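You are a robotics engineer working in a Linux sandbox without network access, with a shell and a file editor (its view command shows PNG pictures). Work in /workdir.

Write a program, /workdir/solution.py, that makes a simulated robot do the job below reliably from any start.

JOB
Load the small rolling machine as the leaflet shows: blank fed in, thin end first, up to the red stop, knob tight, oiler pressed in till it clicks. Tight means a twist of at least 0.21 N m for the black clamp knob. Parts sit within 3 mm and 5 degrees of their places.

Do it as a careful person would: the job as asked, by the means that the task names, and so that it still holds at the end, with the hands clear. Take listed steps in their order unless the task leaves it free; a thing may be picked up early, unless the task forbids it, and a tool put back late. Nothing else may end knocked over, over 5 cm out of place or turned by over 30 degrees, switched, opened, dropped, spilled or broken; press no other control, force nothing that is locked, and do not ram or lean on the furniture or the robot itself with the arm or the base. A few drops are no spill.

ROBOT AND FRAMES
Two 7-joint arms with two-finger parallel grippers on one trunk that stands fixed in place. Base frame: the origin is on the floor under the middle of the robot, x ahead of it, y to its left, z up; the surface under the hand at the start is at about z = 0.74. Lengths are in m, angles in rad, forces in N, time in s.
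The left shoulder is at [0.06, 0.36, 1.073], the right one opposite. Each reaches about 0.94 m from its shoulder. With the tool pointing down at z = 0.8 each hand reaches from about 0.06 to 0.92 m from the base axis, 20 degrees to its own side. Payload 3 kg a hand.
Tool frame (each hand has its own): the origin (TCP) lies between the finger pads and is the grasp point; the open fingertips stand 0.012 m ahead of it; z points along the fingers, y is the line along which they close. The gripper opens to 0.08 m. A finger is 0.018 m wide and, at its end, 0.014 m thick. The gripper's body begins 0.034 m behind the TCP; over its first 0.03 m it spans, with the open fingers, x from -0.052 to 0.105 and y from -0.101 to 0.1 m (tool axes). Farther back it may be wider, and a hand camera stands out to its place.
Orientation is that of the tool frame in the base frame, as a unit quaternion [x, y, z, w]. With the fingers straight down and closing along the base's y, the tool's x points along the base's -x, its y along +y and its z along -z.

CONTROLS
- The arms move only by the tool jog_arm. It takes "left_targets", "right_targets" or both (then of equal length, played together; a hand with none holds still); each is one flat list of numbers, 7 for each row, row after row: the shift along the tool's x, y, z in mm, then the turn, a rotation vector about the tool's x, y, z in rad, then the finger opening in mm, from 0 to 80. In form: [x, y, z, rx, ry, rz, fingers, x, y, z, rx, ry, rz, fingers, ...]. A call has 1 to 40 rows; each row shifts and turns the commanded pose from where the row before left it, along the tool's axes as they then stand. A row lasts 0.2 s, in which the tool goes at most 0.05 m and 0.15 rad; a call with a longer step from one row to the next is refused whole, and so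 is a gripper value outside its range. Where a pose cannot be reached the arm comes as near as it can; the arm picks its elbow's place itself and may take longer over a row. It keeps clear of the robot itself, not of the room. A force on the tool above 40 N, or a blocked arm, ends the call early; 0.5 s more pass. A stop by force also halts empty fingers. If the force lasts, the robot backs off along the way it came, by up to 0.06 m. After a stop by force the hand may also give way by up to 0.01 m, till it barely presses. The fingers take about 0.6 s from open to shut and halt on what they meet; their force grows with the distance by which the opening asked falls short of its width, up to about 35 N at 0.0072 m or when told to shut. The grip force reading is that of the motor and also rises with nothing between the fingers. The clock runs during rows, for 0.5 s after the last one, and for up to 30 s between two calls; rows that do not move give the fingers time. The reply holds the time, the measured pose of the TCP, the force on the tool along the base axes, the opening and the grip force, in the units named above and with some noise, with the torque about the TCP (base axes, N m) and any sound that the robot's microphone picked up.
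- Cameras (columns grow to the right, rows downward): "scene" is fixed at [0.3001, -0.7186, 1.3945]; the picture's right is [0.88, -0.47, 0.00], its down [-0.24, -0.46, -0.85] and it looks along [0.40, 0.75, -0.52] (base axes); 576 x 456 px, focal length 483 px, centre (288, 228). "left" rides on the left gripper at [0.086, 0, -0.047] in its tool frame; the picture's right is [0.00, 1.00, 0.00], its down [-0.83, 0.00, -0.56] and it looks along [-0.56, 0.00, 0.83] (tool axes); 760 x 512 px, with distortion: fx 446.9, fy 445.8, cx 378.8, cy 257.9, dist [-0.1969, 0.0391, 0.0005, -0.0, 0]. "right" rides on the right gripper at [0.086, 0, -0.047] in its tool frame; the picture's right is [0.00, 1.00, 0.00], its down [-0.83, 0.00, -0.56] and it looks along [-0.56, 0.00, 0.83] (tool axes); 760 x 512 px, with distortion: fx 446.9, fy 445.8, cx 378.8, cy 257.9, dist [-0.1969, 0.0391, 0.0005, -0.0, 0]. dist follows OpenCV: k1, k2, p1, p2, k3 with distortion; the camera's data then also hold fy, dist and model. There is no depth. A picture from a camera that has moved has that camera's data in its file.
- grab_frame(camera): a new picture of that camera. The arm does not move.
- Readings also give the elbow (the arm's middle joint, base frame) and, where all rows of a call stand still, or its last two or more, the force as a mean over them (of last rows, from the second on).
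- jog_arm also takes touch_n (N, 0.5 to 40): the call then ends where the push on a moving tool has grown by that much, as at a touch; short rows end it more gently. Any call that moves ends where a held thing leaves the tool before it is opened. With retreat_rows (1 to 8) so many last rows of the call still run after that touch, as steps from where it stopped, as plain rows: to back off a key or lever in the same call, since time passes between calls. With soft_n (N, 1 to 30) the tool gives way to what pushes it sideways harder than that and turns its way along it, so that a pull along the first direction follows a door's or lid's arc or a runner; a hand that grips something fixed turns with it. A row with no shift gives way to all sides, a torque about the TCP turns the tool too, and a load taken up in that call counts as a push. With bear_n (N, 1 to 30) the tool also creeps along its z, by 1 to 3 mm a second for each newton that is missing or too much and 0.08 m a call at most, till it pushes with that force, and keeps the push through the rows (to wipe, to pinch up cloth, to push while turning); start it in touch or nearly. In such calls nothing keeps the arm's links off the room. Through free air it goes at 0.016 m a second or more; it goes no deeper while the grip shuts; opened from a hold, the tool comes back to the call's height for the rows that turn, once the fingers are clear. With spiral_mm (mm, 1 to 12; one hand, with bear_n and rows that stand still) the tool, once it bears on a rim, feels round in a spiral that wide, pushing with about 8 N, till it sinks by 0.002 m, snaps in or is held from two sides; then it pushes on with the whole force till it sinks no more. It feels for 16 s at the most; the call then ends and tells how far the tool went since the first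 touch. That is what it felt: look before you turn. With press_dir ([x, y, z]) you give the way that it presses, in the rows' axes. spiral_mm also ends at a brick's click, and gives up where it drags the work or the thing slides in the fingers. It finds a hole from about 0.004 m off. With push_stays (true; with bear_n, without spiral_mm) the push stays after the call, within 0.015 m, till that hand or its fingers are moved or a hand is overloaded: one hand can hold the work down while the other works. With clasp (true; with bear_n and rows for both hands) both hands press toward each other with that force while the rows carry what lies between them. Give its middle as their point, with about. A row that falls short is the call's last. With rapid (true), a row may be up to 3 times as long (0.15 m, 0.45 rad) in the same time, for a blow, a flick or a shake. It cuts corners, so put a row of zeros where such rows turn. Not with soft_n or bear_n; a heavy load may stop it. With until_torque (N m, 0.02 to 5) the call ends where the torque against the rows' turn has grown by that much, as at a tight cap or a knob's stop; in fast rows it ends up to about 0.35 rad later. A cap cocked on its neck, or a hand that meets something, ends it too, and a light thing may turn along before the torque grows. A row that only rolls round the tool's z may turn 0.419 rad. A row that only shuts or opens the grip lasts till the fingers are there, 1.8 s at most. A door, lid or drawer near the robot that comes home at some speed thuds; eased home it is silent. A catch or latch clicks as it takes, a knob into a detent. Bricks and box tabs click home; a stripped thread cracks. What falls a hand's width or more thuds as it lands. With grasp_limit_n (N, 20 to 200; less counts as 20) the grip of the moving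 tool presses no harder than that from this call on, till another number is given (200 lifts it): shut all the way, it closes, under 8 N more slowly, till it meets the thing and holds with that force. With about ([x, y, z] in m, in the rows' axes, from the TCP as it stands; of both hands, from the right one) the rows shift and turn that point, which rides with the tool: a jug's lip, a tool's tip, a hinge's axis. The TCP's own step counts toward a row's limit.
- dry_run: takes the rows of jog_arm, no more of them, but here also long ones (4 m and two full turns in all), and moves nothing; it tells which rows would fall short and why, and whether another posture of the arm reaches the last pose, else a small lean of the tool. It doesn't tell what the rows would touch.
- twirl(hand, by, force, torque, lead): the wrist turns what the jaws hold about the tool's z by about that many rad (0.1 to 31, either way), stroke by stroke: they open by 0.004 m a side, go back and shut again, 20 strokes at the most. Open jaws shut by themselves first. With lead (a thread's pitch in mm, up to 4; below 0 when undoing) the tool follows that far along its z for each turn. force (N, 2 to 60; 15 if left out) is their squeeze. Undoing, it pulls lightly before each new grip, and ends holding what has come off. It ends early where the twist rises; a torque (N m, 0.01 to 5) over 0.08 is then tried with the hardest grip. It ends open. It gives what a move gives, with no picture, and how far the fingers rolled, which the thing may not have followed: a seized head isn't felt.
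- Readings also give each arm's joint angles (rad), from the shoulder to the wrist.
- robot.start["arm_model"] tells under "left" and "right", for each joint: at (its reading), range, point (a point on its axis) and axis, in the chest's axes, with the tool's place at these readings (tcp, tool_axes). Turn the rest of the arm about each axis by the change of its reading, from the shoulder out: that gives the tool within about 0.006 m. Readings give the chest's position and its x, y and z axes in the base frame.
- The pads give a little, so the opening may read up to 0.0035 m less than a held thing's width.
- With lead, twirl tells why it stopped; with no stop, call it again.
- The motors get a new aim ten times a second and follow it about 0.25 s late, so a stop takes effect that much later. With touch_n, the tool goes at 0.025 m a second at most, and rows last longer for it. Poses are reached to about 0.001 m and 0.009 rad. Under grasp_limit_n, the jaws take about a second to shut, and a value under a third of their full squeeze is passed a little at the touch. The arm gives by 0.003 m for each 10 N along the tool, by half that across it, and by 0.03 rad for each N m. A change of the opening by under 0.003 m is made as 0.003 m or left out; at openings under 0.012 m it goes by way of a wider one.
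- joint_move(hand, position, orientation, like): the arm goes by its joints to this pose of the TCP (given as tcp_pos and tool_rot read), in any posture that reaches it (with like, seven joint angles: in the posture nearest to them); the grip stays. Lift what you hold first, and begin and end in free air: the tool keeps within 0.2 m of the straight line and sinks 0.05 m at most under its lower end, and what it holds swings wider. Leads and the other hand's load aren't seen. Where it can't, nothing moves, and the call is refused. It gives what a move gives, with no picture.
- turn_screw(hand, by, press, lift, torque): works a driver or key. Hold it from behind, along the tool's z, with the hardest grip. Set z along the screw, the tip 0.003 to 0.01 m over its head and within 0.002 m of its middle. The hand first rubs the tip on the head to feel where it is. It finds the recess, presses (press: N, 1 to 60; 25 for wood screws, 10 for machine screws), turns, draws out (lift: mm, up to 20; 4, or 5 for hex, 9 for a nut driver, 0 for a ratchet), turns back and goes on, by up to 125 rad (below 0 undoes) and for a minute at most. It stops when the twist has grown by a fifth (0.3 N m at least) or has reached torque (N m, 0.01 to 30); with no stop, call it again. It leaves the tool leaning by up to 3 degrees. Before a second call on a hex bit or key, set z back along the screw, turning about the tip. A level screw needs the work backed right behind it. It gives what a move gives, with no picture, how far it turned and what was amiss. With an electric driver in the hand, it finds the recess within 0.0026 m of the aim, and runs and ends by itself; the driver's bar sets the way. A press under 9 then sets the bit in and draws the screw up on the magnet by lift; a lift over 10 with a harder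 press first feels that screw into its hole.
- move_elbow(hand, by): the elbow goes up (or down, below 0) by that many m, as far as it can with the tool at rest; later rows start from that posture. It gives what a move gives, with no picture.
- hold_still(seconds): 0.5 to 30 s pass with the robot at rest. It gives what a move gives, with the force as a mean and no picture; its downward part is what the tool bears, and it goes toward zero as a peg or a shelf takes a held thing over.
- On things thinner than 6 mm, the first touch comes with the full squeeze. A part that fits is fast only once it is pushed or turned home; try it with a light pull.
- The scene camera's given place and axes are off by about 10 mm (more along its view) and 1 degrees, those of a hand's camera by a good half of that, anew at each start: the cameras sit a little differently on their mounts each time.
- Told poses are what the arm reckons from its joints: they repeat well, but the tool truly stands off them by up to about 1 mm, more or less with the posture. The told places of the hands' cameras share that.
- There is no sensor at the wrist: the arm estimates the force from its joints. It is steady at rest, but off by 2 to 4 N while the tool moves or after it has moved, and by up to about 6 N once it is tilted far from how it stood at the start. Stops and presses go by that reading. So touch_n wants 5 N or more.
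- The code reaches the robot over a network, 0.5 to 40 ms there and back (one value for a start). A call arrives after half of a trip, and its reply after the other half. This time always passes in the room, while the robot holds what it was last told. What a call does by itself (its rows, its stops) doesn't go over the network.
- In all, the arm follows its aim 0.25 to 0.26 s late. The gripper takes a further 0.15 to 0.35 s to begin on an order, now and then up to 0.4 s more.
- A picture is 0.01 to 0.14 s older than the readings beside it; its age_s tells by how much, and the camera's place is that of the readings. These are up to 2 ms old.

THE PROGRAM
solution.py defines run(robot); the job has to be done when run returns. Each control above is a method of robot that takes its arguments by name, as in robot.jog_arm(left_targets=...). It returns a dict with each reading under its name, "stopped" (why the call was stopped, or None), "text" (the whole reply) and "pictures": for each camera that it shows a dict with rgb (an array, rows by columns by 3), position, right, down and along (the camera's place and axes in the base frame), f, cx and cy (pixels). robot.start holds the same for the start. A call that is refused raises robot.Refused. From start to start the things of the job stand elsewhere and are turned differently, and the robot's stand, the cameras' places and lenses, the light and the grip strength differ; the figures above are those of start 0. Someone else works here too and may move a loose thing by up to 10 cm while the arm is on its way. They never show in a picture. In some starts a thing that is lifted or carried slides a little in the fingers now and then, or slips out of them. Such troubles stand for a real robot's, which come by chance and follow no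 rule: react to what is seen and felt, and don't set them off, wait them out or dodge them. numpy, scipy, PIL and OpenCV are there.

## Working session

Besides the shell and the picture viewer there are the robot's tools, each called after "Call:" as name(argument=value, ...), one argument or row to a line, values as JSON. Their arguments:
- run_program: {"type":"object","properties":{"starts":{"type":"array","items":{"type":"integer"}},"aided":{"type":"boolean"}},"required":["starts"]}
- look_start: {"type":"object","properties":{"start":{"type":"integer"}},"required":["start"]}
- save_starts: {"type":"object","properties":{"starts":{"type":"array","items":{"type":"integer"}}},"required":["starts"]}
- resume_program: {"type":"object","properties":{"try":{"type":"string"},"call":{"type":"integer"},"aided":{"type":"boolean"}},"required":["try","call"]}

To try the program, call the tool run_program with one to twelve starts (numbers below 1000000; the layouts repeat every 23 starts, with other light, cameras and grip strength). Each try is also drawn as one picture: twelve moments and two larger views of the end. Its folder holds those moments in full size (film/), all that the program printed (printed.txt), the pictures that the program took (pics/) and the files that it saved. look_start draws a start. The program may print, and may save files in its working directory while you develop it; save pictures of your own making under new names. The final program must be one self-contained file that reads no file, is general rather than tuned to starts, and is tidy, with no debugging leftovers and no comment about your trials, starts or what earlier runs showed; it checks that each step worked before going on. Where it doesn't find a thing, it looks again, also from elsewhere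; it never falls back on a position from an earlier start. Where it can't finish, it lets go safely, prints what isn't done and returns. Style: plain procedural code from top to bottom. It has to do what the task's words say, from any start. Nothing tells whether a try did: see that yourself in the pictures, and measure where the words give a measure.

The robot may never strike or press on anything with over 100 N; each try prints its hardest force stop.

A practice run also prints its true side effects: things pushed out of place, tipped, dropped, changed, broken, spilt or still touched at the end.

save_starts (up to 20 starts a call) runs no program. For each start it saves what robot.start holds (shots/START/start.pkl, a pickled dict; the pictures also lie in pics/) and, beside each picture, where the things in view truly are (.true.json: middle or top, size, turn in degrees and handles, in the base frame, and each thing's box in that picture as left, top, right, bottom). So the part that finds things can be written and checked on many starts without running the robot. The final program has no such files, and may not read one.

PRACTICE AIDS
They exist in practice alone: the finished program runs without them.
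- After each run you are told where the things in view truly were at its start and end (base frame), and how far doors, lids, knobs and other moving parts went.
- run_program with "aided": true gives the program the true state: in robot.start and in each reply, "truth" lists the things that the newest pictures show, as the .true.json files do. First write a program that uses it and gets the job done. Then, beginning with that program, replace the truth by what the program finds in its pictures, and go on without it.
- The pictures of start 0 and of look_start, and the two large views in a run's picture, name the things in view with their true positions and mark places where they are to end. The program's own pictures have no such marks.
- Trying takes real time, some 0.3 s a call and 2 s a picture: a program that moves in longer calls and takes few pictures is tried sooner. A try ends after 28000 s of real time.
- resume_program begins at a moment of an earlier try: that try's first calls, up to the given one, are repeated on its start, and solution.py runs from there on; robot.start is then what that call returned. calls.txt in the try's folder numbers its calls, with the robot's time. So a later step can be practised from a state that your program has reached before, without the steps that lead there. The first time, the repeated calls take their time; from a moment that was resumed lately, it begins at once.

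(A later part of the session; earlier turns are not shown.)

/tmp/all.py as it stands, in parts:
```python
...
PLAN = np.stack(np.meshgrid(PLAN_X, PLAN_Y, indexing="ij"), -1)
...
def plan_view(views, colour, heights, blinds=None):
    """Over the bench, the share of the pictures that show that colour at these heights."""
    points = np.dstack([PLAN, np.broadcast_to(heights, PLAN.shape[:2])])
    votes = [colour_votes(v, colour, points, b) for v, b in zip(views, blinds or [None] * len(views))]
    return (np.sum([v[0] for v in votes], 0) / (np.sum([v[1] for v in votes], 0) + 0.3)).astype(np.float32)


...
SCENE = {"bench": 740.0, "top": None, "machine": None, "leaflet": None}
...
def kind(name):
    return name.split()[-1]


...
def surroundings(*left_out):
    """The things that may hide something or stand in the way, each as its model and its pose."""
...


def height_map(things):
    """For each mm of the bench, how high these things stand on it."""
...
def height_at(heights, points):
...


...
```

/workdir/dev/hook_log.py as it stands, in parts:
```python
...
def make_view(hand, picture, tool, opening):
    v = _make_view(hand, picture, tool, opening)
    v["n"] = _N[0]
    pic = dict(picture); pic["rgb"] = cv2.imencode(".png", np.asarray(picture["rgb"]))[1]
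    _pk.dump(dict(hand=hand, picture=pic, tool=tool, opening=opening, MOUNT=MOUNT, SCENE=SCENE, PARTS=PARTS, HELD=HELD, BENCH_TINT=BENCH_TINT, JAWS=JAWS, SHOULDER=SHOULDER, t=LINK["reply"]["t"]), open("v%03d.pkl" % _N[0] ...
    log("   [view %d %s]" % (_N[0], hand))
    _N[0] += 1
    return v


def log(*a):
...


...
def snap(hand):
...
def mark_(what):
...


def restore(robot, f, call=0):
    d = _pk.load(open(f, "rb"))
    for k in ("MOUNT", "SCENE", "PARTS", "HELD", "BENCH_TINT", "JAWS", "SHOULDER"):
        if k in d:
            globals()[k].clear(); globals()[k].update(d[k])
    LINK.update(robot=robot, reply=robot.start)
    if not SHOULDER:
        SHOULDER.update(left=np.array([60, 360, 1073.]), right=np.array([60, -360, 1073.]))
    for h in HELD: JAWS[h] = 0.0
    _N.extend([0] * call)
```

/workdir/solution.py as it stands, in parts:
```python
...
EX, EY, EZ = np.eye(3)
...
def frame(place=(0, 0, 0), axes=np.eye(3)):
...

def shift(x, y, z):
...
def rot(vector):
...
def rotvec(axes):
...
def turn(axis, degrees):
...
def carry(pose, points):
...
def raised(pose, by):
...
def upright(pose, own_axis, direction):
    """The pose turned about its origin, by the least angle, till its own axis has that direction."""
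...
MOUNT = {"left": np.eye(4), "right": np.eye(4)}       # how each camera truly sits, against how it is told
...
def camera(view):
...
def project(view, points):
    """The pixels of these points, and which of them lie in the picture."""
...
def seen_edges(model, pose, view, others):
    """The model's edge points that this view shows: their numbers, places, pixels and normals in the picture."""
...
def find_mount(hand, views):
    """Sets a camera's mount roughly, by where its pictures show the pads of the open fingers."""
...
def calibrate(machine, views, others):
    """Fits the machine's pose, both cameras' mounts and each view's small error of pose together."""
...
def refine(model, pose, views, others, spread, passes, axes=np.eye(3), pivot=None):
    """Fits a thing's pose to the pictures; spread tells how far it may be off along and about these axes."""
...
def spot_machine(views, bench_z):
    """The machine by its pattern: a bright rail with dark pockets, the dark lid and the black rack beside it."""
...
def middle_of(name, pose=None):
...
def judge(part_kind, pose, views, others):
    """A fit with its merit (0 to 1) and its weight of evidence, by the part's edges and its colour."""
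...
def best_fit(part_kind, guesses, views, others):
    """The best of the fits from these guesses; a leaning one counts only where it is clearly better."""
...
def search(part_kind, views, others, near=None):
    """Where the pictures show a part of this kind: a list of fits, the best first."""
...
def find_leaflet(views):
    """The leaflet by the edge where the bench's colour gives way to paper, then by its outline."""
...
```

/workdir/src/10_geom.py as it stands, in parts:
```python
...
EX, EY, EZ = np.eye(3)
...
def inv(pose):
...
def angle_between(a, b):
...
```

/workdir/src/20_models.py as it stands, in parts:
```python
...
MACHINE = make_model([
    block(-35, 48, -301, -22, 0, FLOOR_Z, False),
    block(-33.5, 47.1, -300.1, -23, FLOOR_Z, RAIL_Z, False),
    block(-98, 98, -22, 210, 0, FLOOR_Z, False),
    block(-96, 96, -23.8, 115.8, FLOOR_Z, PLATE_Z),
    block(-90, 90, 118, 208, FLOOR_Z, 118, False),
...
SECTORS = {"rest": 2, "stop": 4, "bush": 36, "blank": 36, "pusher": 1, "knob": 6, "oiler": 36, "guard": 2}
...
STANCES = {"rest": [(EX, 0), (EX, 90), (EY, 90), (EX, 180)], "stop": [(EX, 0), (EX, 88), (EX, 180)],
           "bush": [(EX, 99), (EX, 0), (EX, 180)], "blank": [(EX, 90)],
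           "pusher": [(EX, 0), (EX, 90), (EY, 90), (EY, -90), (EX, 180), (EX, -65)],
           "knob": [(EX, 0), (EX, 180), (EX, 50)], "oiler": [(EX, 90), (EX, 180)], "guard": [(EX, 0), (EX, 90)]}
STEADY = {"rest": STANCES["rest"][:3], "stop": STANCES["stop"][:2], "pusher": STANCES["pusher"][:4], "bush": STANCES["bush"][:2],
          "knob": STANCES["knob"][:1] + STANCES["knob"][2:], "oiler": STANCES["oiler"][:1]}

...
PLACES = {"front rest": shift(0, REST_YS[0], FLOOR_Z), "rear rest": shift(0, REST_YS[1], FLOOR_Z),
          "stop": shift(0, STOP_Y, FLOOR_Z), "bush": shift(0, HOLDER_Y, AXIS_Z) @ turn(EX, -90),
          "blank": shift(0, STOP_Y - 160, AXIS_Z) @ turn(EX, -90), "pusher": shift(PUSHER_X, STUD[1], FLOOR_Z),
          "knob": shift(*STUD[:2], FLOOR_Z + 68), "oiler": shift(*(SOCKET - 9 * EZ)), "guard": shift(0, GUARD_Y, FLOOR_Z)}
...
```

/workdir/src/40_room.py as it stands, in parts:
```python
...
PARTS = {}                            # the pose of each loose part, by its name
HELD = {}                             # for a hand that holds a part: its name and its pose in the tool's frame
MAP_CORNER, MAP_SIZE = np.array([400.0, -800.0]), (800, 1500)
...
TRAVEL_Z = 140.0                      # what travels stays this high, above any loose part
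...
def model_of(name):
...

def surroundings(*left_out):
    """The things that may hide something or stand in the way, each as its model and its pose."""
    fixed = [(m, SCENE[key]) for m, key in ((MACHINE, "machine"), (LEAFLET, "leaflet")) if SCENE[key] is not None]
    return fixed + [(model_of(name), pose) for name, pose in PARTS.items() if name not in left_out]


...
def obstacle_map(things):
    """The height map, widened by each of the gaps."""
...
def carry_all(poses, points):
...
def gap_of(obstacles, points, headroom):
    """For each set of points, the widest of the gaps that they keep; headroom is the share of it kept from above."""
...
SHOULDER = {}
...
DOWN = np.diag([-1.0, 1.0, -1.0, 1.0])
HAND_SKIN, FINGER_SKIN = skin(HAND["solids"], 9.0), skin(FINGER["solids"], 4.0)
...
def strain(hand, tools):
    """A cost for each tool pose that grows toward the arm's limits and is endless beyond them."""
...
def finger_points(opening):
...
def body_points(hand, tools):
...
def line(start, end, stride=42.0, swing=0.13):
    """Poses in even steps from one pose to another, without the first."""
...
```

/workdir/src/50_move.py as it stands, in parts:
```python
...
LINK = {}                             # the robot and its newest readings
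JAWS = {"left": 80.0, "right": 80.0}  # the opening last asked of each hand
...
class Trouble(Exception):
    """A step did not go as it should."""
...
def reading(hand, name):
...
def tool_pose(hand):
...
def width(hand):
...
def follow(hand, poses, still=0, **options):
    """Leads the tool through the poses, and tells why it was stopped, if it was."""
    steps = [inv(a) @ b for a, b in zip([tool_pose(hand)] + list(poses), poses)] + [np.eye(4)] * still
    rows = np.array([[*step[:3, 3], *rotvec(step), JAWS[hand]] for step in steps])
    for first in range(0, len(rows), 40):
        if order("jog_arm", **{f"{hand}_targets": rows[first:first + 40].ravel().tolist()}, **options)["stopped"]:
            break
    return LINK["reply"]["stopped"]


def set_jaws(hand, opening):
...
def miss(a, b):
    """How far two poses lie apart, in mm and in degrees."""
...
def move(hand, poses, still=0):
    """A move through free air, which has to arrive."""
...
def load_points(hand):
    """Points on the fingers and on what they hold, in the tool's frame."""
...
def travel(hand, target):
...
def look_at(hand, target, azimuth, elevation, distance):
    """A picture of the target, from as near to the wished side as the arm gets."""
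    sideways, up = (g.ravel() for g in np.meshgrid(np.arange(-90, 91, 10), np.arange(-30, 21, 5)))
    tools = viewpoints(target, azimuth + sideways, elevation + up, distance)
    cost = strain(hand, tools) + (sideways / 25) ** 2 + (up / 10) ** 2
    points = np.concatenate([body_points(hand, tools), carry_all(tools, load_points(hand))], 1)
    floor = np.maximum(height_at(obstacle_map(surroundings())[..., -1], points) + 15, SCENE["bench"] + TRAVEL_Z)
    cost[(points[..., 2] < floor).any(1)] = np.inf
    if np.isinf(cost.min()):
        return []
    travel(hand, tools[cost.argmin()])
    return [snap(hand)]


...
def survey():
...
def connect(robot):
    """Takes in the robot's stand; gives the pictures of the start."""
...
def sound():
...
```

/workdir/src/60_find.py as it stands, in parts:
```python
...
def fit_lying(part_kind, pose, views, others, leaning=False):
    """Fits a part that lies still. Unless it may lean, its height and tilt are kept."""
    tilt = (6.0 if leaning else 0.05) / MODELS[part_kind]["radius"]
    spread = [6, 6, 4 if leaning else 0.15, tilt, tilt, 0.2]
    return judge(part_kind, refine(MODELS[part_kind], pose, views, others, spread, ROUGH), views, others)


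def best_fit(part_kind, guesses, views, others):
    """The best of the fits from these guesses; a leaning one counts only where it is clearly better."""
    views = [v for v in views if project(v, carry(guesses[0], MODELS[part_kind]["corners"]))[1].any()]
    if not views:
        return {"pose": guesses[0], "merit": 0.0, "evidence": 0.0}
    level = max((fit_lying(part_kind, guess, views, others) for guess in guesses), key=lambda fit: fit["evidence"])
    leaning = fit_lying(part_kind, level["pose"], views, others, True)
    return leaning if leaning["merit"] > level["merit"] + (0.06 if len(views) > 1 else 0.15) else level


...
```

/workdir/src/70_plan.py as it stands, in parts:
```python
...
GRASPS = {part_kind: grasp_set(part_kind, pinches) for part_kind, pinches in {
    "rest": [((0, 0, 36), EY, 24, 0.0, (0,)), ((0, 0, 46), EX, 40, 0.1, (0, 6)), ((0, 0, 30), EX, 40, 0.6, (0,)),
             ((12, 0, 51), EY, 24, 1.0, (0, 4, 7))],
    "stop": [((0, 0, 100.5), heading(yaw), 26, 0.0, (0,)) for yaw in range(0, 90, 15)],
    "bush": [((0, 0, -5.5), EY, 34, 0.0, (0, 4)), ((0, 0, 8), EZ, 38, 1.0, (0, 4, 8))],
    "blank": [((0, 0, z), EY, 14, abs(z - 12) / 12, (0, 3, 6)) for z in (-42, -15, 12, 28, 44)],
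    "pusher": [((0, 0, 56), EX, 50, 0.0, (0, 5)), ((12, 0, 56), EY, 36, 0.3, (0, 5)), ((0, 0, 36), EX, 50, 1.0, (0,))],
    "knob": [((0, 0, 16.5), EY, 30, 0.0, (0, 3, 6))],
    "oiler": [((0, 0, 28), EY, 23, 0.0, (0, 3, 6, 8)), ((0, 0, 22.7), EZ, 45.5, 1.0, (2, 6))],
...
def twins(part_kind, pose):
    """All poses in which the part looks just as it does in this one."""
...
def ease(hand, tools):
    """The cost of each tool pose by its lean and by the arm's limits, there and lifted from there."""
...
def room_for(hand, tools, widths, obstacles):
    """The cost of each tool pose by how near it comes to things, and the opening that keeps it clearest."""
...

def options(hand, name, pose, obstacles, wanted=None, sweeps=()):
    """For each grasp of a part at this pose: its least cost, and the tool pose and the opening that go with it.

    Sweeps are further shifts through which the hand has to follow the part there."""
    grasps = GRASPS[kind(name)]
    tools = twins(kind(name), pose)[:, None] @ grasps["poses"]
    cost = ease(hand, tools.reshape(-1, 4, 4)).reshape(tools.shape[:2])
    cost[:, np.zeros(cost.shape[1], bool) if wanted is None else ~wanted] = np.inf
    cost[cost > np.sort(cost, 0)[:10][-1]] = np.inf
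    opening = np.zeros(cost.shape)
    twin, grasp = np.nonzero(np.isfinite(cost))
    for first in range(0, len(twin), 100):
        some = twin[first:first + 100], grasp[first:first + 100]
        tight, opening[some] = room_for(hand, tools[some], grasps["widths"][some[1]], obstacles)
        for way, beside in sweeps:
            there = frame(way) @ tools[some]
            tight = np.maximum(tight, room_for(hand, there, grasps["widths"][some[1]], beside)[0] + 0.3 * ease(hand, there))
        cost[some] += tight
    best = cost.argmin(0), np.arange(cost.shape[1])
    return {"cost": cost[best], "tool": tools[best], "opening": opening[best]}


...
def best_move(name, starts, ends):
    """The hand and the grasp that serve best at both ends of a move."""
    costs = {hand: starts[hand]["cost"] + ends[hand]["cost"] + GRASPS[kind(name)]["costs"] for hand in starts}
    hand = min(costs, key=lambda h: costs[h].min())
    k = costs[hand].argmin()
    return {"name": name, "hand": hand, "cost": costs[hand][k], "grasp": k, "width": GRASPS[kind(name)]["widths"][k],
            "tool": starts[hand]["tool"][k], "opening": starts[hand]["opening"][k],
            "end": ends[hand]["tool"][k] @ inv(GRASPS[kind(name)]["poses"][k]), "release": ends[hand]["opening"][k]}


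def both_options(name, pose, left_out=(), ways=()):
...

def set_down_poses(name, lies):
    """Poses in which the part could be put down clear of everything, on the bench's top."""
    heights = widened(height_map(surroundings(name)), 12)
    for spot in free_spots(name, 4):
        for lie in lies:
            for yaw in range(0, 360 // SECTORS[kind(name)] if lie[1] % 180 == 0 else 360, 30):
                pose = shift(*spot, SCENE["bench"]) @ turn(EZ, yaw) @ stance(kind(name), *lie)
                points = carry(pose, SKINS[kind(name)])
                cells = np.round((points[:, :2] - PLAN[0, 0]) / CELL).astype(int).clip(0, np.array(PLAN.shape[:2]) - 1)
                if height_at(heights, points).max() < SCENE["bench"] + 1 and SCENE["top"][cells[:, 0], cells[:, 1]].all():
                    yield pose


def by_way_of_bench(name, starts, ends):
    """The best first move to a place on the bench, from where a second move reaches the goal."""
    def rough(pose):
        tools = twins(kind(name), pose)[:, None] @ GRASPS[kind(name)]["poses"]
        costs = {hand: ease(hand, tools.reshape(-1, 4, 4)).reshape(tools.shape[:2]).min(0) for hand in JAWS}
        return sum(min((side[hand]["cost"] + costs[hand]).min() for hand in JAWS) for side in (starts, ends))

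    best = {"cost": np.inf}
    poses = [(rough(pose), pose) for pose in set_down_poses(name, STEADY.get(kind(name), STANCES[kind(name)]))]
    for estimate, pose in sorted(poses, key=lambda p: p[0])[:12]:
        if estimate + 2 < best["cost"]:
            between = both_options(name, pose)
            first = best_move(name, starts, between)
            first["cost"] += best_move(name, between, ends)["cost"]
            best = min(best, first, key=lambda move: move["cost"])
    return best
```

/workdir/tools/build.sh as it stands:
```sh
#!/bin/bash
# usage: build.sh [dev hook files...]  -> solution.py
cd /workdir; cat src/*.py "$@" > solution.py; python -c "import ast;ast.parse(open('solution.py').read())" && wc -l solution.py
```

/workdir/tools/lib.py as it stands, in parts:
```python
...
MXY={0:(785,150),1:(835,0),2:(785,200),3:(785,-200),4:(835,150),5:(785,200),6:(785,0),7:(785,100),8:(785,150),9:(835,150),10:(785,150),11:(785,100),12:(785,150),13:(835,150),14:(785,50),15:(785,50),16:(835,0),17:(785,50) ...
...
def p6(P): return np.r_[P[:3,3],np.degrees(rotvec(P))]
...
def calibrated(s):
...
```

```bash
cd /workdir && python - <<'E'
s=open('src/60_find.py').read()
s=s.replace('''spread = [6, 6, 4 if leaning else 0.15, tilt, tilt, 0.2]''','''spread = [6, 6, 4 if leaning else 0.4, tilt, tilt, 0.2]''')
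s=s.replace('''    return leaning if leaning["merit"] > level["merit"] + (0.06 if len(views) > 1 else 0.15) else level
''','''    better = leaning["merit"] > level["merit"] + (0.06 if len(views) > 1 else 0.15)
    differs = max(angle_between(leaning["pose"][2, :3], level["pose"][2, :3]), abs(leaning["pose"][2, 3] - level["pose"][2, 3])) > 3
    return leaning if better and differs else level
''')
s+='''

def find_top(views):
    """Where the bench's top is, short of its edges."""
    patches, count = ndimage.label(ndimage.binary_opening(plan_view(views, "bench", SCENE["bench"]) > 0.45, iterations=2))
    sizes = np.bincount(patches.ravel())[1:]
    cells = np.argwhere(np.isin(patches, 1 + np.nonzero(sizes > 0.2 * sizes.max())[0]))
    top = cv2.fillConvexPoly(np.zeros(PLAN.shape[:2], np.uint8), cv2.convexHull(cells[:, ::-1].astype(np.int32)), 1)
    return ndimage.binary_erosion(top, iterations=4)
'''
open('src/60_find.py','w').write(s)
s=open('src/70_plan.py').read()
s=s.replace('''abs(z - 12) / 12, (0, 3, 6)) for z in (-42, -15, 12, 28, 44)]''','''abs(z + 6) / 16, (0, 3, 6)) for z in (-42, -15, 20, 32, 48)]''')
s=s.replace('''"knob": [((0, 0, 16.5), EY, 30, 0.0, (0, 3, 6))],''','''"knob": [((0, 0, 16.5), EY, 30, 0.0, (0, 3, 6)), ((0, 0, 16.5), EX, 32.8, 1.5, (0, 3, 6))],''')
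s=s.replace('''    return {"name": name, "hand": hand, "cost": costs[hand][k], "grasp": k, "width": GRASPS[kind(name)]["widths"][k],
            "tool": starts[hand]["tool"][k], "opening": starts[hand]["opening"][k],
            "end": ends[hand]["tool"][k] @ inv(GRASPS[kind(name)]["poses"][k]), "release": ends[hand]["opening"][k]}''','''    in_hand = inv(GRASPS[kind(name)]["poses"][k])
    return {"name": name, "hand": hand, "cost": costs[hand][k], "in_hand": in_hand, "width": GRASPS[kind(name)]["widths"][k],
            "start": starts[hand]["tool"][k] @ in_hand, "opening": starts[hand]["opening"][k],
            "end": ends[hand]["tool"][k] @ in_hand, "release": ends[hand]["opening"][k]}''')
open('src/70_plan.py','w').write(s)
E
cat > /tmp/a.py <<'E'
exec(open('/workdir/tools/lib.py').read())
ims=[]
for s in (0,1,3,5,13,15,17,21):
    vs=calibrated(s);top=find_top(vs);b=plan_view(vs,'bench',SCENE['bench'])
    im=np.dstack([b*255,top*120,height_at(height_map(surroundings()),PLAN)>742]).astype(float);im[...,2]*=255
    ims.append(im.clip(0,255).astype(np.uint8)[::-1,::-1]);c=PLAN[top];print(s,MXY[s],c.min(0),c.max(0),p6(SCENE['machine']))
cv2.imwrite('/tmp/o.png',np.vstack([np.hstack(ims[:4]),np.hstack(ims[4:])]))
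E
python /tmp/a.py
```

```text
0 (785, 150) [ 524. -536.] [1072.  640.] [784.54 148.82 739.19  -0.02   0.01  -0.16]
1 (835, 0) [ 576. -680.] [1072.  588.] [834.29   0.81 739.51  -0.     0.01   0.15]
3 (785, -200) [ 528. -764.] [1040.  384.] [ 785.44 -200.37  740.45    0.01    0.     -0.08]
5 (785, 200) [ 528. -480.] [1072.  640.] [784.72 200.94 739.68  -0.     0.01   0.1 ]
13 (835, 150) [ 576. -532.] [1072.  640.] [835.2  149.03 739.83  -0.01   0.01  -0.17]
15 (785, 50) [ 528. -632.] [1072.  636.] [784.43  50.34 739.43  -0.     0.01   0.03]
17 (785, 50) [ 528. -632.] [1072.  636.] [785.24  49.78 740.05  -0.01   0.    -0.07]
21 (835, 50) [ 576. -632.] [1072.  636.] [834.26  49.66 740.28  -0.01   0.01  -0.01]
```

View /tmp/o.png

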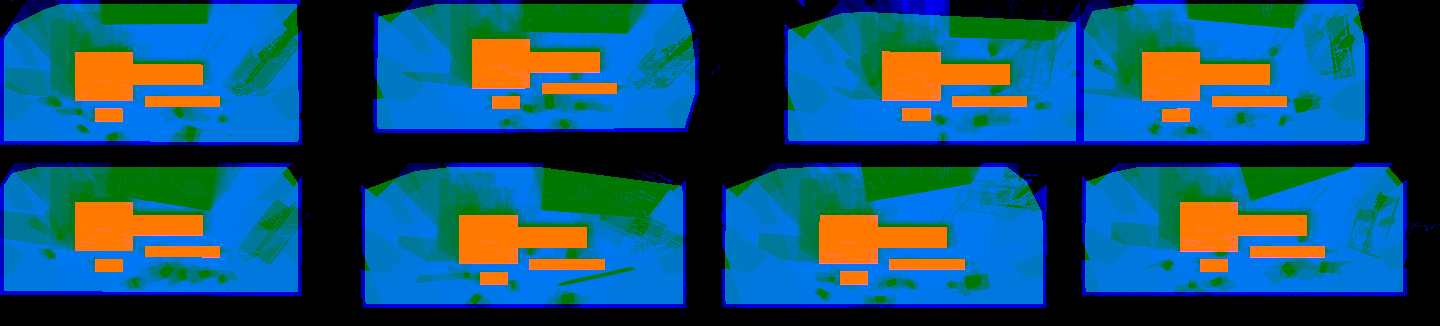

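```bash
cd /workdir && cat > src/80_act.py <<'E'

# ---------------------------------------------------------------- keeping track of the parts

SEEN = 0.3                            # the merit from which a fit counts
FINE = [(3, 5), (3, 0), (2, 0), (2, 0)]
LAST_SEEN = {}                        # for a part that has gone missing, where it last was


def place_of(name):
    return SCENE["machine"] @ PLACES[name]


def is_round(name):
    return SECTORS[kind(name)] == 36


def apart(name, pose, other):
    """How far two poses of a part differ, in mm and in degrees, leaving out turns that change nothing."""
    distance = np.linalg.norm(middle_of(name, pose) - middle_of(name, other))
    if is_round(name):
        return distance, angle_between(pose[:3, 2], other[:3, 2])
    return distance, min(miss(twin, other)[1] for twin in twins(kind(name), pose))


def nearest_twin(name, pose, to, any_turn=False):
    """The pose among those that look like this one that is turned least from another."""
    if is_round(name) or any_turn:
        return frame(pose[:3, 3], upright(to, EZ, pose[:3, 2])[:3, :3])
    return min(twins(kind(name), pose), key=lambda twin: miss(twin, to)[1])


def steadied(view, others):
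    """Takes the arm's own small error out of a view, by the machine; gives the machine as this view had it."""
    machine = refine(MACHINE, SCENE["machine"], [view], others, [1.2, 1.2, 1.2, 1.5e-3, 1.5e-3, 2e-3], FINE,
                     pivot=view["tool"][:3, 3])
    view["off"] = inv(camera(view)) @ SCENE["machine"] @ inv(machine) @ camera(view)
    return machine


def lose(name):
    LAST_SEEN[name] = middle_of(name, PARTS.pop(name))


def find(name, views, near=None):
    """Looks for a part in these views, and notes where it is."""
    fits = search(kind(name), views, surroundings(), near)
    if near is not None:
        fits.append(best_fit(kind(name), [place_of(name)], views, surroundings()))
    for fit in sorted(fits, key=lambda f: -f["evidence"]):
        log("   find", name, "%.2f %.0f" % (fit["merit"], fit["evidence"]), p6(fit["pose"]))
        if fit["merit"] > SEEN and fit["evidence"] > 50:
            PARTS[name] = fit["pose"]
            return True
    return False


def views_round(point, count):
    """Pictures of one spot from several sides, taken by the nearer hand."""
    hand = min(JAWS, key=lambda h: np.linalg.norm(point - SHOULDER[h]))
    sides = [(0, 66, 330), (55, 58, 330), (-55, 58, 330), (0, 45, 330)][:count]
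    views = [view for side in sides for view in look_at(hand, point, *side)]
    for view in views:
        steadied(view, surroundings()[1:])
    return views


def review(views, names):
    """Fits these parts anew where the views show enough of them; one that has gone counts as missing."""
    for name in names:
        others = surroundings(name)
        shown = sum(len(seen_edges(model_of(name), PARTS[name], view, others)[0]) for view in views)
        if shown > 0.8 * sum(len(seen_edges(model_of(name), PARTS[name], {**view, "fingers": []}, [])[0]) for view in views) \
                and any(project(view, carry(PARTS[name], model_of(name)["corners"]))[1].all() for view in views):
            fit = best_fit(kind(name), [PARTS[name]], views, others)
            log("   review", name, "%.2f" % fit["merit"], np.round(apart(name, fit["pose"], PARTS[name]), 1))
            if fit["merit"] < 0.15:
                lose(name)


def find_missing():
    """Looks for each part that is not where it was thought to be: first nearby, then all over the bench."""
    for name in [n for n in SEARCH_ORDER if n not in PARTS]:
        if name in LAST_SEEN:
            views = views_round(np.array([*LAST_SEEN[name][:2], SCENE["bench"] + 20]), 3)
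            review(views, loose_parts())
            if find(name, views, LAST_SEEN[name]):
                continue
        views = survey()
        review(views, loose_parts())
        if not find(name, views):
            raise Trouble(f"the {name} is not to be seen")
    if len(PARTS) < len(PLACES):
        find_missing()


# ---------------------------------------------------------------- picking up

def settle(hand, target, way):
    """Comes to a pose exactly. The arm ignores changes of under 1 mm, so it comes in short steps along way."""
    for steps in ((6, 3), (0,)):
        start = frame(-way * steps[0]) @ target
        move(hand, line(tool_pose(hand), start) + [frame(-way * back) @ target for back in steps[1:]], still=1)


def feel(hand, target, force, stride=2.0):
    """Goes slowly to a pose, and stops where it meets something."""
    return follow(hand, line(tool_pose(hand), target, stride), touch_n=force)


def lift_needed(hand, tool, obstacles, margin):
    """By how much a tool pose must be raised to keep all that goes with it above these obstacles."""
    points = np.vstack([body_points(hand, tool[None])[0], carry(tool, load_points(hand))])
    return max((height_at(obstacles, points) + margin - points[:, 2]).max(), 0.0)


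def hover(hand, tool):
    """The pose above this one from which the hand travels."""
    lowest = carry(tool, load_points(hand))[:, 2].min()
    return raised(tool, max(SCENE["bench"] + TRAVEL_Z - lowest, 30))


def rise(hand):
    """Lifts the hand straight up to the height at which it travels."""
    start = tool_pose(hand)
    move(hand, line(start, raised(start, 14), 7) + line(raised(start, 14), hover(hand, start), 30), still=1)


def look_again(name, views):
    """Fits a part anew to close views."""
    fit = best_fit(kind(name), [PARTS[name]], views, surroundings(name))
    log("   again", name, "%.2f" % fit["merit"], p6(fit["pose"]), np.round(apart(name, fit["pose"], PARTS[name]), 2))
    if fit["merit"] < SEEN:
        lose(name)
        raise Trouble(f"the {name} is no longer where it was")
    PARTS[name] = fit["pose"]


def pick(plan):
    """Takes the part as planned, after a close look at it, and lifts it."""
    name, hand = plan["name"], plan["hand"]
    tool = plan["start"] @ inv(plan["in_hand"])
    JAWS[hand] = max(plan["opening"], 64)
    travel(hand, hover(hand, tool))
    views = [snap(hand)]
    look_again(name, views)
    review(views, [n for n in loose_parts() if n != name and np.linalg.norm(middle_of(n) - tool[:3, 3]) < 220])
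    if len(PARTS) < len(PLACES):
        raise Trouble("a part has been moved")
    low = max(lift_needed(hand, tool, obstacle_map(surroundings())[..., -2], 12), 40)
    if low < tool_pose(hand)[2, 3] - tool[2, 3] - 20:
        move(hand, line(tool_pose(hand), raised(tool, low)), still=1)
        look_again(name, [snap(hand)])
    if max(apart(name, PARTS[name], plan["start"])) > 5:
        raise Trouble(f"the {name} lies otherwise than it seemed")
    pose = nearest_twin(name, PARTS[name], plan["start"])
    tool = pose @ inv(plan["in_hand"])
    set_jaws(hand, plan["opening"])
    settle(hand, raised(tool, lift_needed(hand, tool, obstacle_map(surroundings())[..., 3], 4)), -EZ)
    stopped = feel(hand, tool, 9, 4.5)
    log("   down", stopped, p6(inv(tool) @ tool_pose(hand)), reading(hand, "force"))
    if stopped and miss(tool_pose(hand), tool)[0] > 3.5:
        lose(name)
        raise Trouble(f"the fingers met something on their way to the {name}")
    tool = tool_pose(hand)
    set_jaws(hand, 0)
    log("   grip", width(hand), plan["width"], reading(hand, "grip_force"), reading(hand, "force"))
    lose(name)
    if not -4.5 < width(hand) - plan["width"] < 3.5:
        set_jaws(hand, plan["opening"])
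        raise Trouble(f"the fingers did not close on the {name} as they should")
    slide = inv(tool) @ pose @ inv(plan["in_hand"])   # the pads line the part up, except in their own plane
    HELD[hand] = name, frame(slide[:3, 3] * (1, 0, 1), rot(rotvec(slide) * EY)) @ plan["in_hand"]
    rise(hand)


# ---------------------------------------------------------------- putting down

def held_pose(hand):
    return tool_pose(hand) @ HELD[hand][1]


def tool_for(hand, pose):
    """The tool pose that brings the held part to this pose."""
    return pose @ inv(HELD[hand][1])


def look_at_load(hand):
    """Fits the held part's pose in the hand to a new picture; gives the machine as that picture shows it."""
    name, in_hand = HELD[hand]
    view = snap(hand)
    tool, model, others = view["tool"], model_of(name), surroundings()
    twist = 0.02 if name in ("stop", "guard", "knob") else 0.004

    def fit_from(slide_x, slide_z, pitch, play):
        guess = tool @ shift(slide_x, 0, slide_z) @ turn(EY, pitch) @ in_hand
        spread = [play, 0.5, play, 0.003, 0.0015 * play ** 3, twist]
        pose = refine(model, guess, [view], others, spread, [(4, 14)] * (play > 1) + FINE, tool[:3, :3], tool[:3, 3])
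        return judge(kind(name), pose, [view], others)

    firm, slid = fit_from(0, 0, 0, 1), fit_from(0, 0, 0, 3)
    log("   in hand", name, "%.2f %.2f" % (firm["merit"], slid["merit"]), p6(inv(tool) @ firm["pose"] @ inv(in_hand)), p6(inv(tool) @ slid["pose"] @ inv(in_hand)))
    if max(firm["merit"], slid["merit"]) < 0.45:
        slid = max([slid] + [fit_from(x, z, pitch, 3) for x in (-6, 0, 6) for z in (-4, 3, 10) for pitch in (-30, -15, 0, 15, 30)],
                   key=lambda fit: fit["evidence"])
        log("   slid", name, "%.2f" % slid["merit"], p6(inv(tool) @ slid["pose"] @ inv(in_hand)))
    fit = slid if slid["merit"] > firm["merit"] + 0.1 else firm
    if fit["merit"] > 0.2:
        HELD[hand] = name, inv(tool) @ fit["pose"]
    machine = steadied(view, others[1:] + [(model, held_pose(hand))])
    log("   machine", carry(machine @ inv(SCENE["machine"]), tool[:3, 3]) - tool[:3, 3], p6(inv(SCENE["machine"]) @ machine)[3:])
    return machine


def bring(plan, way, depth):
    """Brings the held part before the plan's end, which it is to enter by depth along way; gives that end as last seen."""
    hand, name = plan["hand"], plan["name"]
    in_machine, before = inv(SCENE["machine"]) @ plan["end"], frame(-way * (depth + 4))
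    travel(hand, hover(hand, tool_for(hand, before @ plan["end"])))
    for _ in range(5):
        goal = nearest_twin(name, look_at_load(hand) @ in_machine, held_pose(hand), name == "knob")
        off = miss(held_pose(hand), before @ goal)
        log("   off", np.round(off, 2))
        if off[0] < 3 and off[1] < 1.5:
            return goal
        if not hand_fits(hand, tool_for(hand, goal), plan["release"]):
            break
        ready = tool_for(hand, before @ goal)
        above = raised(ready, max(tool_pose(hand)[2, 3] - ready[2, 3], 8))
        move(hand, line(tool_pose(hand), above) + line(above, raised(ready, 6), 30) + [raised(ready, 3), ready], still=1)
    raise Trouble(f"the {name} has slid too far in the fingers")


def pecks(step_u, step_v, step_turn, count):
    """Small shifts across a way, and turns about it, the smallest first."""
    grid = np.mgrid[-4:5, -4:5, -3:4].reshape(3, -1).T
    grid = grid[((grid == 0) | (np.array([step_u, step_v, step_turn]) > 0)).all(1)]
    return grid[np.argsort(np.linalg.norm(grid * (1, 1.01, 1.1), axis=1), kind="stable")][:count] * (step_u, step_v, step_turn)


def short_of(hand, goal, way):
    return (goal[:3, 3] - held_pose(hand)[:3, 3]) @ way


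def find_opening(hand, goal, way, depth, tries, pivot=(0, 0, 0)):
    """Touches the held part to its opening, a little off each time, till it goes in; gives the goal as found."""
    across = SCENE["machine"][:3, 0]
    centre = frame(carry(goal, pivot))
    for u, v, angle in tries:
        aim = frame(u * across + v * np.cross(across, way)) @ centre @ turn(way, angle) @ inv(centre) @ goal
        move(hand, [tool_for(hand, frame(-way * (depth + back)) @ aim) for back in (4.5, 2)], still=1)
        stopped = feel(hand, tool_for(hand, frame(-way * (depth - 4)) @ aim), 8, 2.1)
        log("   peck", np.round((u, v, angle), 2), bool(stopped), "in %.1f" % (depth - short_of(hand, aim, way)), p6(held_pose(hand) @ inv(aim) @ frame(aim[:3, 3])) - np.r_[aim[:3, 3], 0, 0, 0], reading(hand, "force"))
        if short_of(hand, aim, way) < depth - 2.3:
            return aim
    raise Trouble(f"the {HELD[hand][0]} does not go into its place")


def push_home(hand, goal, way, force):
    """Pushes the held part on till it seats."""
    stopped = feel(hand, tool_for(hand, frame(way * 2.5) @ goal), force)
    log("   home", bool(stopped), "short %.1f" % short_of(hand, goal, way), reading(hand, "force"), sound())
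    look_at_load(hand)
    if short_of(hand, goal, way) > 2.3:
        raise Trouble(f"the {HELD[hand][0]} has not seated")


def let_go(hand, opening):
    """Opens the jaws, notes where the part was left, and lifts the hand clear."""
    name, pose = HELD[hand][0], held_pose(hand)
    del HELD[hand]
    PARTS[name] = pose
    set_jaws(hand, opening)
    rise(hand)


def set_down(plan):
    """Stands or lays the held part on the bench, and sees how it has come to rest."""
    hand, name = plan["hand"], plan["name"]
    goal = bring(plan, -EZ, 4)
    feel(hand, tool_for(hand, raised(goal, -4)), 6, 1.5)
    let_go(hand, plan["release"])
    look_again(name, [snap(hand)])


def aside(name, starts):
    """The easiest move to a free place on the bench."""
    poses = [(min((starts[hand]["cost"] + rough_costs(hand, name, pose)).min() for hand in starts), pose)
             for pose in set_down_poses(name)]
    moves = [best_move(name, starts, both_options(name, pose)) for _, pose in sorted(poses, key=lambda p: p[0])[:4]]
    return min(moves, key=lambda m: m["cost"], default={"cost": np.inf})


def put_back(hand):
    """Puts what the hand holds down on the bench, if the arm can."""
    name = HELD[hand][0]
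    rise(hand)
    look_at_load(hand)
    poses = np.array([twin for pose in set_down_poses(name) for twin in twins(kind(name), pose)])
    tools = poses @ inv(HELD[hand][1])
    cost = ease(hand, tools)
    best = np.argsort(cost)[:150]
    tight, openings = room_for(hand, tools[best], np.full(len(best), width(hand)), obstacle_map(surroundings()))
    k = (cost[best] + tight).argmin()
    if np.isinf(cost[best[k]] + tight[k]):
        raise Trouble(f"there is no place to put the {name} down")
    set_down({"hand": hand, "name": name, "end": poses[best[k]], "release": openings[k]})
E
python - <<'E'
s=open('src/70_plan.py').read()
a=s.index('def by_way_of_bench')
s=s[:a]+'''def rough_costs(hand, name, pose):
    """For each grasp, the least cost by the arm alone."""
    poses = twins(kind(name), pose)
    tools = poses[::3 if len(poses) > 6 else 1, None] @ GRASPS[kind(name)]["poses"]
    return ease(hand, tools.reshape(-1, 4, 4)).reshape(tools.shape[:2]).min(0)


def by_way_of_bench(name, starts, ends):
    """The best first move to a place on the bench, from where a second move reaches the goal."""
    def rough(pose):
        costs = {hand: rough_costs(hand, name, pose) for hand in JAWS}
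        return sum(min((side[hand]["cost"] + costs[hand]).min() for hand in JAWS) for side in (starts, ends))

    best = {"cost": np.inf}
    for estimate, pose in sorted([(rough(pose), pose) for pose in set_down_poses(name)], key=lambda p: p[0])[:12]:
        if estimate + 2 < best["cost"]:
            between = both_options(name, pose)
            first = best_move(name, starts, between)
            first["cost"] += best_move(name, between, ends)["cost"]
            best = min(best, first, key=lambda move: move["cost"])
    return best
'''
s=s.replace('def set_down_poses(name, lies):','def set_down_poses(name):').replace('        for lie in lies:','        for lie in STEADY[kind(name)]:')
s=s.replace('''def options(hand''','''def hand_fits(hand, tool, opening):
    """Whether the hand can stand at this pose with its jaws so far open."""
    points = np.vstack([body_points(hand, tool[None])[0], carry(tool, finger_points(opening))])
    return np.isfinite(strain(hand, tool[None])[0]) and (points[:, 2] > height_at(height_map(surroundings()), points)).all()


def options(hand''')
open('src/70_plan.py','w').write(s)
s=open('src/20_models.py').read()
s=s.replace('''"oiler": STANCES["oiler"][:1]}''','''"oiler": STANCES["oiler"][:1],
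          "blank": STANCES["blank"], "guard": STANCES["guard"][:1]}''')
open('src/20_models.py','w').write(s)
s=open('src/50_move.py').read()
s=s.replace('''            break
    return LINK["reply"]["stopped"]
''','''            break
    if hand in HELD and (width(hand) < 4 or "left the tool" in str(LINK["reply"]["stopped"])):
        name, in_hand = HELD.pop(hand)
        LAST_SEEN[name] = tool_pose(hand)[:3, 3]
        raise Trouble(f"the {name} has slipped out of the fingers")
    return LINK["reply"]["stopped"]
''').replace("name, in_hand = HELD.pop(hand)","name = HELD.pop(hand)[0]")
s=s.replace('''    travel(hand, tools[cost.argmin()])
''','''    JAWS[hand] = 80.0
    travel(hand, tools[cost.argmin()])
''')
open('src/50_move.py','w').write(s)
s=open('src/40_room.py').read()
s=s.replace('''HELD = {} ''','''LAST_SEEN = {}                        # for a part that has gone missing, where it last was
DONE = []                             # the parts that are fitted
HELD = {} ''')
s=s.replace('''def surroundings(''','''def loose_parts():
    return [name for name in PARTS if name not in DONE]


def surroundings(''')
open('src/40_room.py','w').write(s)
s=open('src/80_act.py').read()
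s=s.replace('''LAST_SEEN = {}                        # for a part that has gone missing, where it last was
''','''SEARCH_ORDER = ("pusher", "stop", "front rest", "rear rest", "guard", "blank", "bush", "oiler", "knob")
''')
open('src/80_act.py','w').write(s)
s=open('dev/hook_log.py').read()
s=s.replace('JAWS=JAWS, SHOULDER=SHOULDER','JAWS=JAWS, SHOULDER=SHOULDER, LAST_SEEN=LAST_SEEN, DONE=DONE')
s=s.replace('''"JAWS", "SHOULDER"):''','''"JAWS", "SHOULDER", "LAST_SEEN"):''').replace('''    LINK.update(robot=robot, reply=robot.start)
''','''    DONE[:] = d.get("DONE", [])
    LINK.update(robot=robot, reply=robot.start)
''')
open('dev/hook_log.py','w').write(s)
E
cat > src/90_job.py <<'E'

# ---------------------------------------------------------------- the steps of the leaflet

# For each kind of part: the way in which it enters its place, how far, and how far short of it the jaws let go.
ENTRY = {"rest": (-EZ, 6, 0), "stop": (-EZ, 12, 0), "bush": (EY, 27, 9), "blank": (-EZ, 14, 0), "pusher": (-EZ, 76, 0),
         "knob": (-EZ, 8, 8), "oiler": (-EZ, 9, 0), "guard": (-EZ, 12, 0)}
FEED = 116.0                          # the blank is laid down so far short of the stop
SIDEWAYS = pecks(0.75, 0.75, 0, 45)


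def machine_way(way):
    return SCENE["machine"][:3, :3] @ way


def drop_off(name):
    """Where the jaws let go of the part."""
    way, _, short = ENTRY[kind(name)]
    return frame(-machine_way(way * short + EY * FEED * (name == "blank"))) @ place_of(name)


def started(name):
    """Whether the part is in its place, or on the way into it."""
    own = inv(place_of(name)) @ PARTS[name]
    back = {"bush": (-18, 3), "blank": (-FEED - 15, 5), "knob": (-3, 11), "oiler": (-3, 8)}.get(name)
    if back is None:
        return max(np.array(apart(name, PARTS[name], place_of(name))) / (3, 5)) < 1
    return np.hypot(*own[:2, 3]) < 3 and back[0] < own[2, 3] < back[1] and angle_between(own[:3, 2], EZ) < 6


def end_options(name, left_out=()):
    way, depth, short = ENTRY[kind(name)]
    return both_options(name, drop_off(name), left_out, [-machine_way(way) * (depth - short + 4)] * (name == "bush"))


def put_in(plan):
    """Carries the held part to its place, and leaves it there."""
    hand, name = plan["hand"], plan["name"]
    way, depth, short = ENTRY[kind(name)]
    way, depth = machine_way(way), depth - short
    goal = bring(plan, way, depth)
    if name == "blank":
        feel(hand, tool_for(hand, goal), 6)
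    elif name == "knob":
        mark_("knob ready")
        raise SystemExit
    elif name == "bush":
        goal = find_opening(hand, goal, way, depth, SIDEWAYS)
        feel(hand, tool_for(hand, goal), 15)
    elif name == "pusher":
        goal = find_opening(hand, goal, way, depth, SIDEWAYS)
        feel(hand, tool_for(hand, raised(goal, 12)), 15, 4)
        push_home(hand, find_opening(hand, goal, way, 6, pecks(0, 0, 0.8, 7), (12, 0, 0)), way, 12)
    else:
        tries = pecks(0.75, 1.1, 0.6, 60) if name == "guard" else SIDEWAYS
        push_home(hand, find_opening(hand, goal, way, depth, tries), way, 34 if name == "oiler" else 12)
    log("   left at", p6(inv(goal) @ held_pose(hand)), reading(hand, "force"))
    let_go(hand, plan["release"])


def fingers_at(name, point, way, reach):
    """The hand and the pose of its shut fingers that touch this point, and can push on along way so far."""
    tools = np.array([frame(point, SCENE["machine"][:3, :3]) @ turn(EY, -lean) @ turn(EZ, yaw) @ DOWN @ shift(0, 0, -7)
                      for lean in range(0, 41, 5) for yaw in (0, 90, 180, 270)])
    tips = FINGER_SKIN[FINGER_SKIN[:, 2] >= 0]
    front = ((carry_all(tools, np.vstack([tips, tips * (1, -1, 1)])) - point) @ way).max(1)
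    tools[:, :3, 3] -= np.outer(front, way)
    obstacles = obstacle_map(surroundings(name))
    costs = {}
    for hand in JAWS:
        along = [frame(way * s) @ tools for s in np.linspace(-6, reach, 8)]
        gaps = np.min([np.minimum(gap_of(obstacles, body_points(hand, t), 0.7), gap_of(obstacles, carry_all(t, finger_points(0)), 0))
                       for t in along], 0)
        costs[hand] = np.max([ease(hand, t) for t in along], 0) + np.where(gaps > 0, 10 / gaps.clip(min=1), np.inf)
    hand = min(costs, key=lambda h: costs[h].min())
    if np.isinf(costs[hand].min()):
        raise Trouble(f"the fingers cannot get at the {name}")
    return hand, tools[costs[hand].argmin()]


def get_behind(name, rear):
    """Sets the shut fingers behind a part that lies along the feed axis; gives the hand and its pose when the part is home."""
    way = machine_way(EY)
    point = carry(place_of(name), (0, 0, rear))
    short = (place_of(name)[:3, 3] - PARTS[name][:3, 3]) @ way
    hand, tool = fingers_at(name, point - way * short, way, short)
    JAWS[hand] = 0.0
    travel(hand, hover(hand, frame(-way * 8) @ tool))
    stopped = feel(hand, frame(-way * 8) @ tool, 9, 5)
    if stopped:
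        raise Trouble(f"the fingers met something behind the {name}")
    return hand, frame(way * short) @ tool


def push_bush():
    hand, home = get_behind("bush", -11)
    way = machine_way(EY)
    stopped = feel(hand, frame(way * 6) @ home, 20)
    log("   bush pushed", stopped, p6(tool_pose(hand))[:3] - home[:3, 3], reading(hand, "force"), sound())
    short = (home[:3, 3] - tool_pose(hand)[:3, 3]) @ way
    PARTS["bush"] = frame(-way * short) @ place_of("bush")
    move(hand, line(tool_pose(hand), frame(-way * 8) @ tool_pose(hand), 4))
    rise(hand)


def feed_blank():
    hand, home = get_behind("blank", -150)
    way = machine_way(EY)
    stopped = feel(hand, frame(-way * 5) @ home, 12, 4)
    log("   blank pushed", stopped, p6(tool_pose(hand))[:3] - home[:3, 3], reading(hand, "force"), sound())
    PARTS["blank"] = frame(way * ((tool_pose(hand)[:3, 3] - home[:3, 3]) @ way)) @ place_of("blank")
    if stopped:
        raise Trouble("the blank sticks")
    move(hand, [frame(-way * back) @ home for back in (9, 12)], still=1)
    view = snap(hand)
    machine = steadied(view, surroundings()[1:])
    home = machine @ inv(SCENE["machine"]) @ home
    feel(hand, frame(way * 0.4) @ home, 8, 2.6)
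    log("   blank home", p6(tool_pose(hand))[:3] - home[:3, 3], reading(hand, "force"), sound())
    PARTS["blank"] = place_of("blank")
    move(hand, [frame(-way * back) @ home for back in (4, 8)], still=1)
    snap(hand)
    rise(hand)


def tighten_knob():
    pass


FINISH = {"bush": push_bush, "blank": feed_blank, "knob": tighten_knob}


# ---------------------------------------------------------------- the job

def next_move(name):
    """The move to make with this part, and whether it ends in the part's place rather than on the bench."""
    starts, ends = both_options(name, PARTS[name]), end_options(name)
    direct = best_move(name, starts, ends)
    detour = by_way_of_bench(name, starts, ends) if direct["cost"] > 9 else {"cost": np.inf}
    log("   plan", name, direct["hand"], "direct %.1f detour %.1f" % (direct["cost"], detour["cost"]))
    if np.isinf(min(direct["cost"], detour["cost"])):
        raise Trouble(f"no grasp brings the {name} to its place")
    return (direct, True) if direct["cost"] < detour["cost"] + 3 else (detour, False)


def work_on(name):
    """One attempt to get a part fitted, from wherever it is."""
    find_missing()
    for _ in range(3):
        if started(name):
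            break
        plan, direct = next_move(name)
        pick(plan)
        put_in(plan) if direct else set_down(plan)
    else:
        raise Trouble(f"the {name} has not got to its place")
    mark_("finish " + name)
    if name in FINISH:
        FINISH[name]()


def free_hands():
    """After a trouble: puts down what is still held, and lifts both hands clear."""
    for hand in JAWS:
        if hand in HELD:
            put_back(hand)
        elif miss(tool_pose(hand), hover(hand, tool_pose(hand)))[0] > 31:
            rise(hand)


def get_bearings(robot):
    views = connect(robot)
    for hand in JAWS:
        find_mount(hand, views)
    SCENE["machine"] = spot_machine(views, SCENE["bench"])[1]
    views = survey()
    SCENE["machine"] = calibrate(spot_machine(views, SCENE["bench"])[1], views, [])
    SCENE["bench"] = SCENE["machine"][2, 3]
    SCENE["leaflet"], SCENE["top"] = find_leaflet(views), find_top(views)
    log(p6(SCENE["machine"]), [p6(m) for m in MOUNT.values()])
    for name in SEARCH_ORDER:
        find(name, views)


def load_machine():
    for name in PLACES:
        if name in DONE:
            continue
        for attempt in range(6):
            try:
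                mark_(name)
                free_hands()
                work_on(name)
                DONE.append(name)
                break
            except Trouble as trouble:
                log("TROUBLE", trouble)
                print(f"{name}: {trouble}")
        else:
            return


def run(robot):
    get_bearings(robot)
    load_machine()
E
tools/build.sh dev/hook_log.py; python -c "import ast;ast.parse(open('/workdir/solution.py').read())"
```

```text
1788 solution.py
```

Call:
run_program(
  starts=[6],
  aided=true,
)

```text
start 6: the program ran to its end; ended at 306 s after 203 calls; force stops 0; side effects: guide bush is still touched; picture: runs/013_start6/film.png
truly, at the start (base frame, m): green vee rest middle [0.573, -0.009, 0.769], turned 11.0 degrees; green vee rest middle [0.534, 0.13, 0.769], turned -75.0 degrees; red depth stop middle [0.571, 0.181, 0.796], turned -93.0 degrees; bronze guide bush middle [0.597, -0.141, 0.756], turned -30.0 degrees; short steel blank middle [0.685, -0.22, 0.766], turned -90.0 degrees; blue pusher block middle [0.611, -0.401, 0.774], turned 21.0 degrees; clear die guard middle [0.775, -0.489, 0.803], turned -51.0 degrees; black clamp knob middle [0.574, -0.246, 0.752], turned 99.0 degrees; brass drip oiler middle [0.576, -0.314, 0.752], turned 73.0 degrees
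truly, at the end (base frame, m): green vee rest middle [0.785, -0.102, 0.785], turned 90.0 degrees; green vee rest middle [0.785, -0.198, 0.785], turned -90.0 degrees; red depth stop middle [0.785, 0.088, 0.812], turned -89.0 degrees; bronze guide bush middle [0.785, -0.04, 1.005], turned -89.0 degrees; short steel blank middle [0.685, -0.22, 0.766], turned -90.0 degrees; blue pusher block middle [0.611, -0.401, 0.774], turned 21.0 degrees; clear die guard middle [0.775, -0.489, 0.803], turned -51.0 degrees; black clamp knob middle [0.574, -0.246, 0.752], turned 99.0 degrees; brass drip oiler middle [0.576, -0.314, 0.752], turned 73.0 degrees; leaflet middle [1.072, -0.199, 0.873], turned -97.0 degrees
bush: the bush does not go into its place
bush: there is no place to put the bush down
bush: there is no place to put the bush down
bush: there is no place to put the bush down
bush: there is no place to put the bush down
bush: there is no place to put the bush down
```

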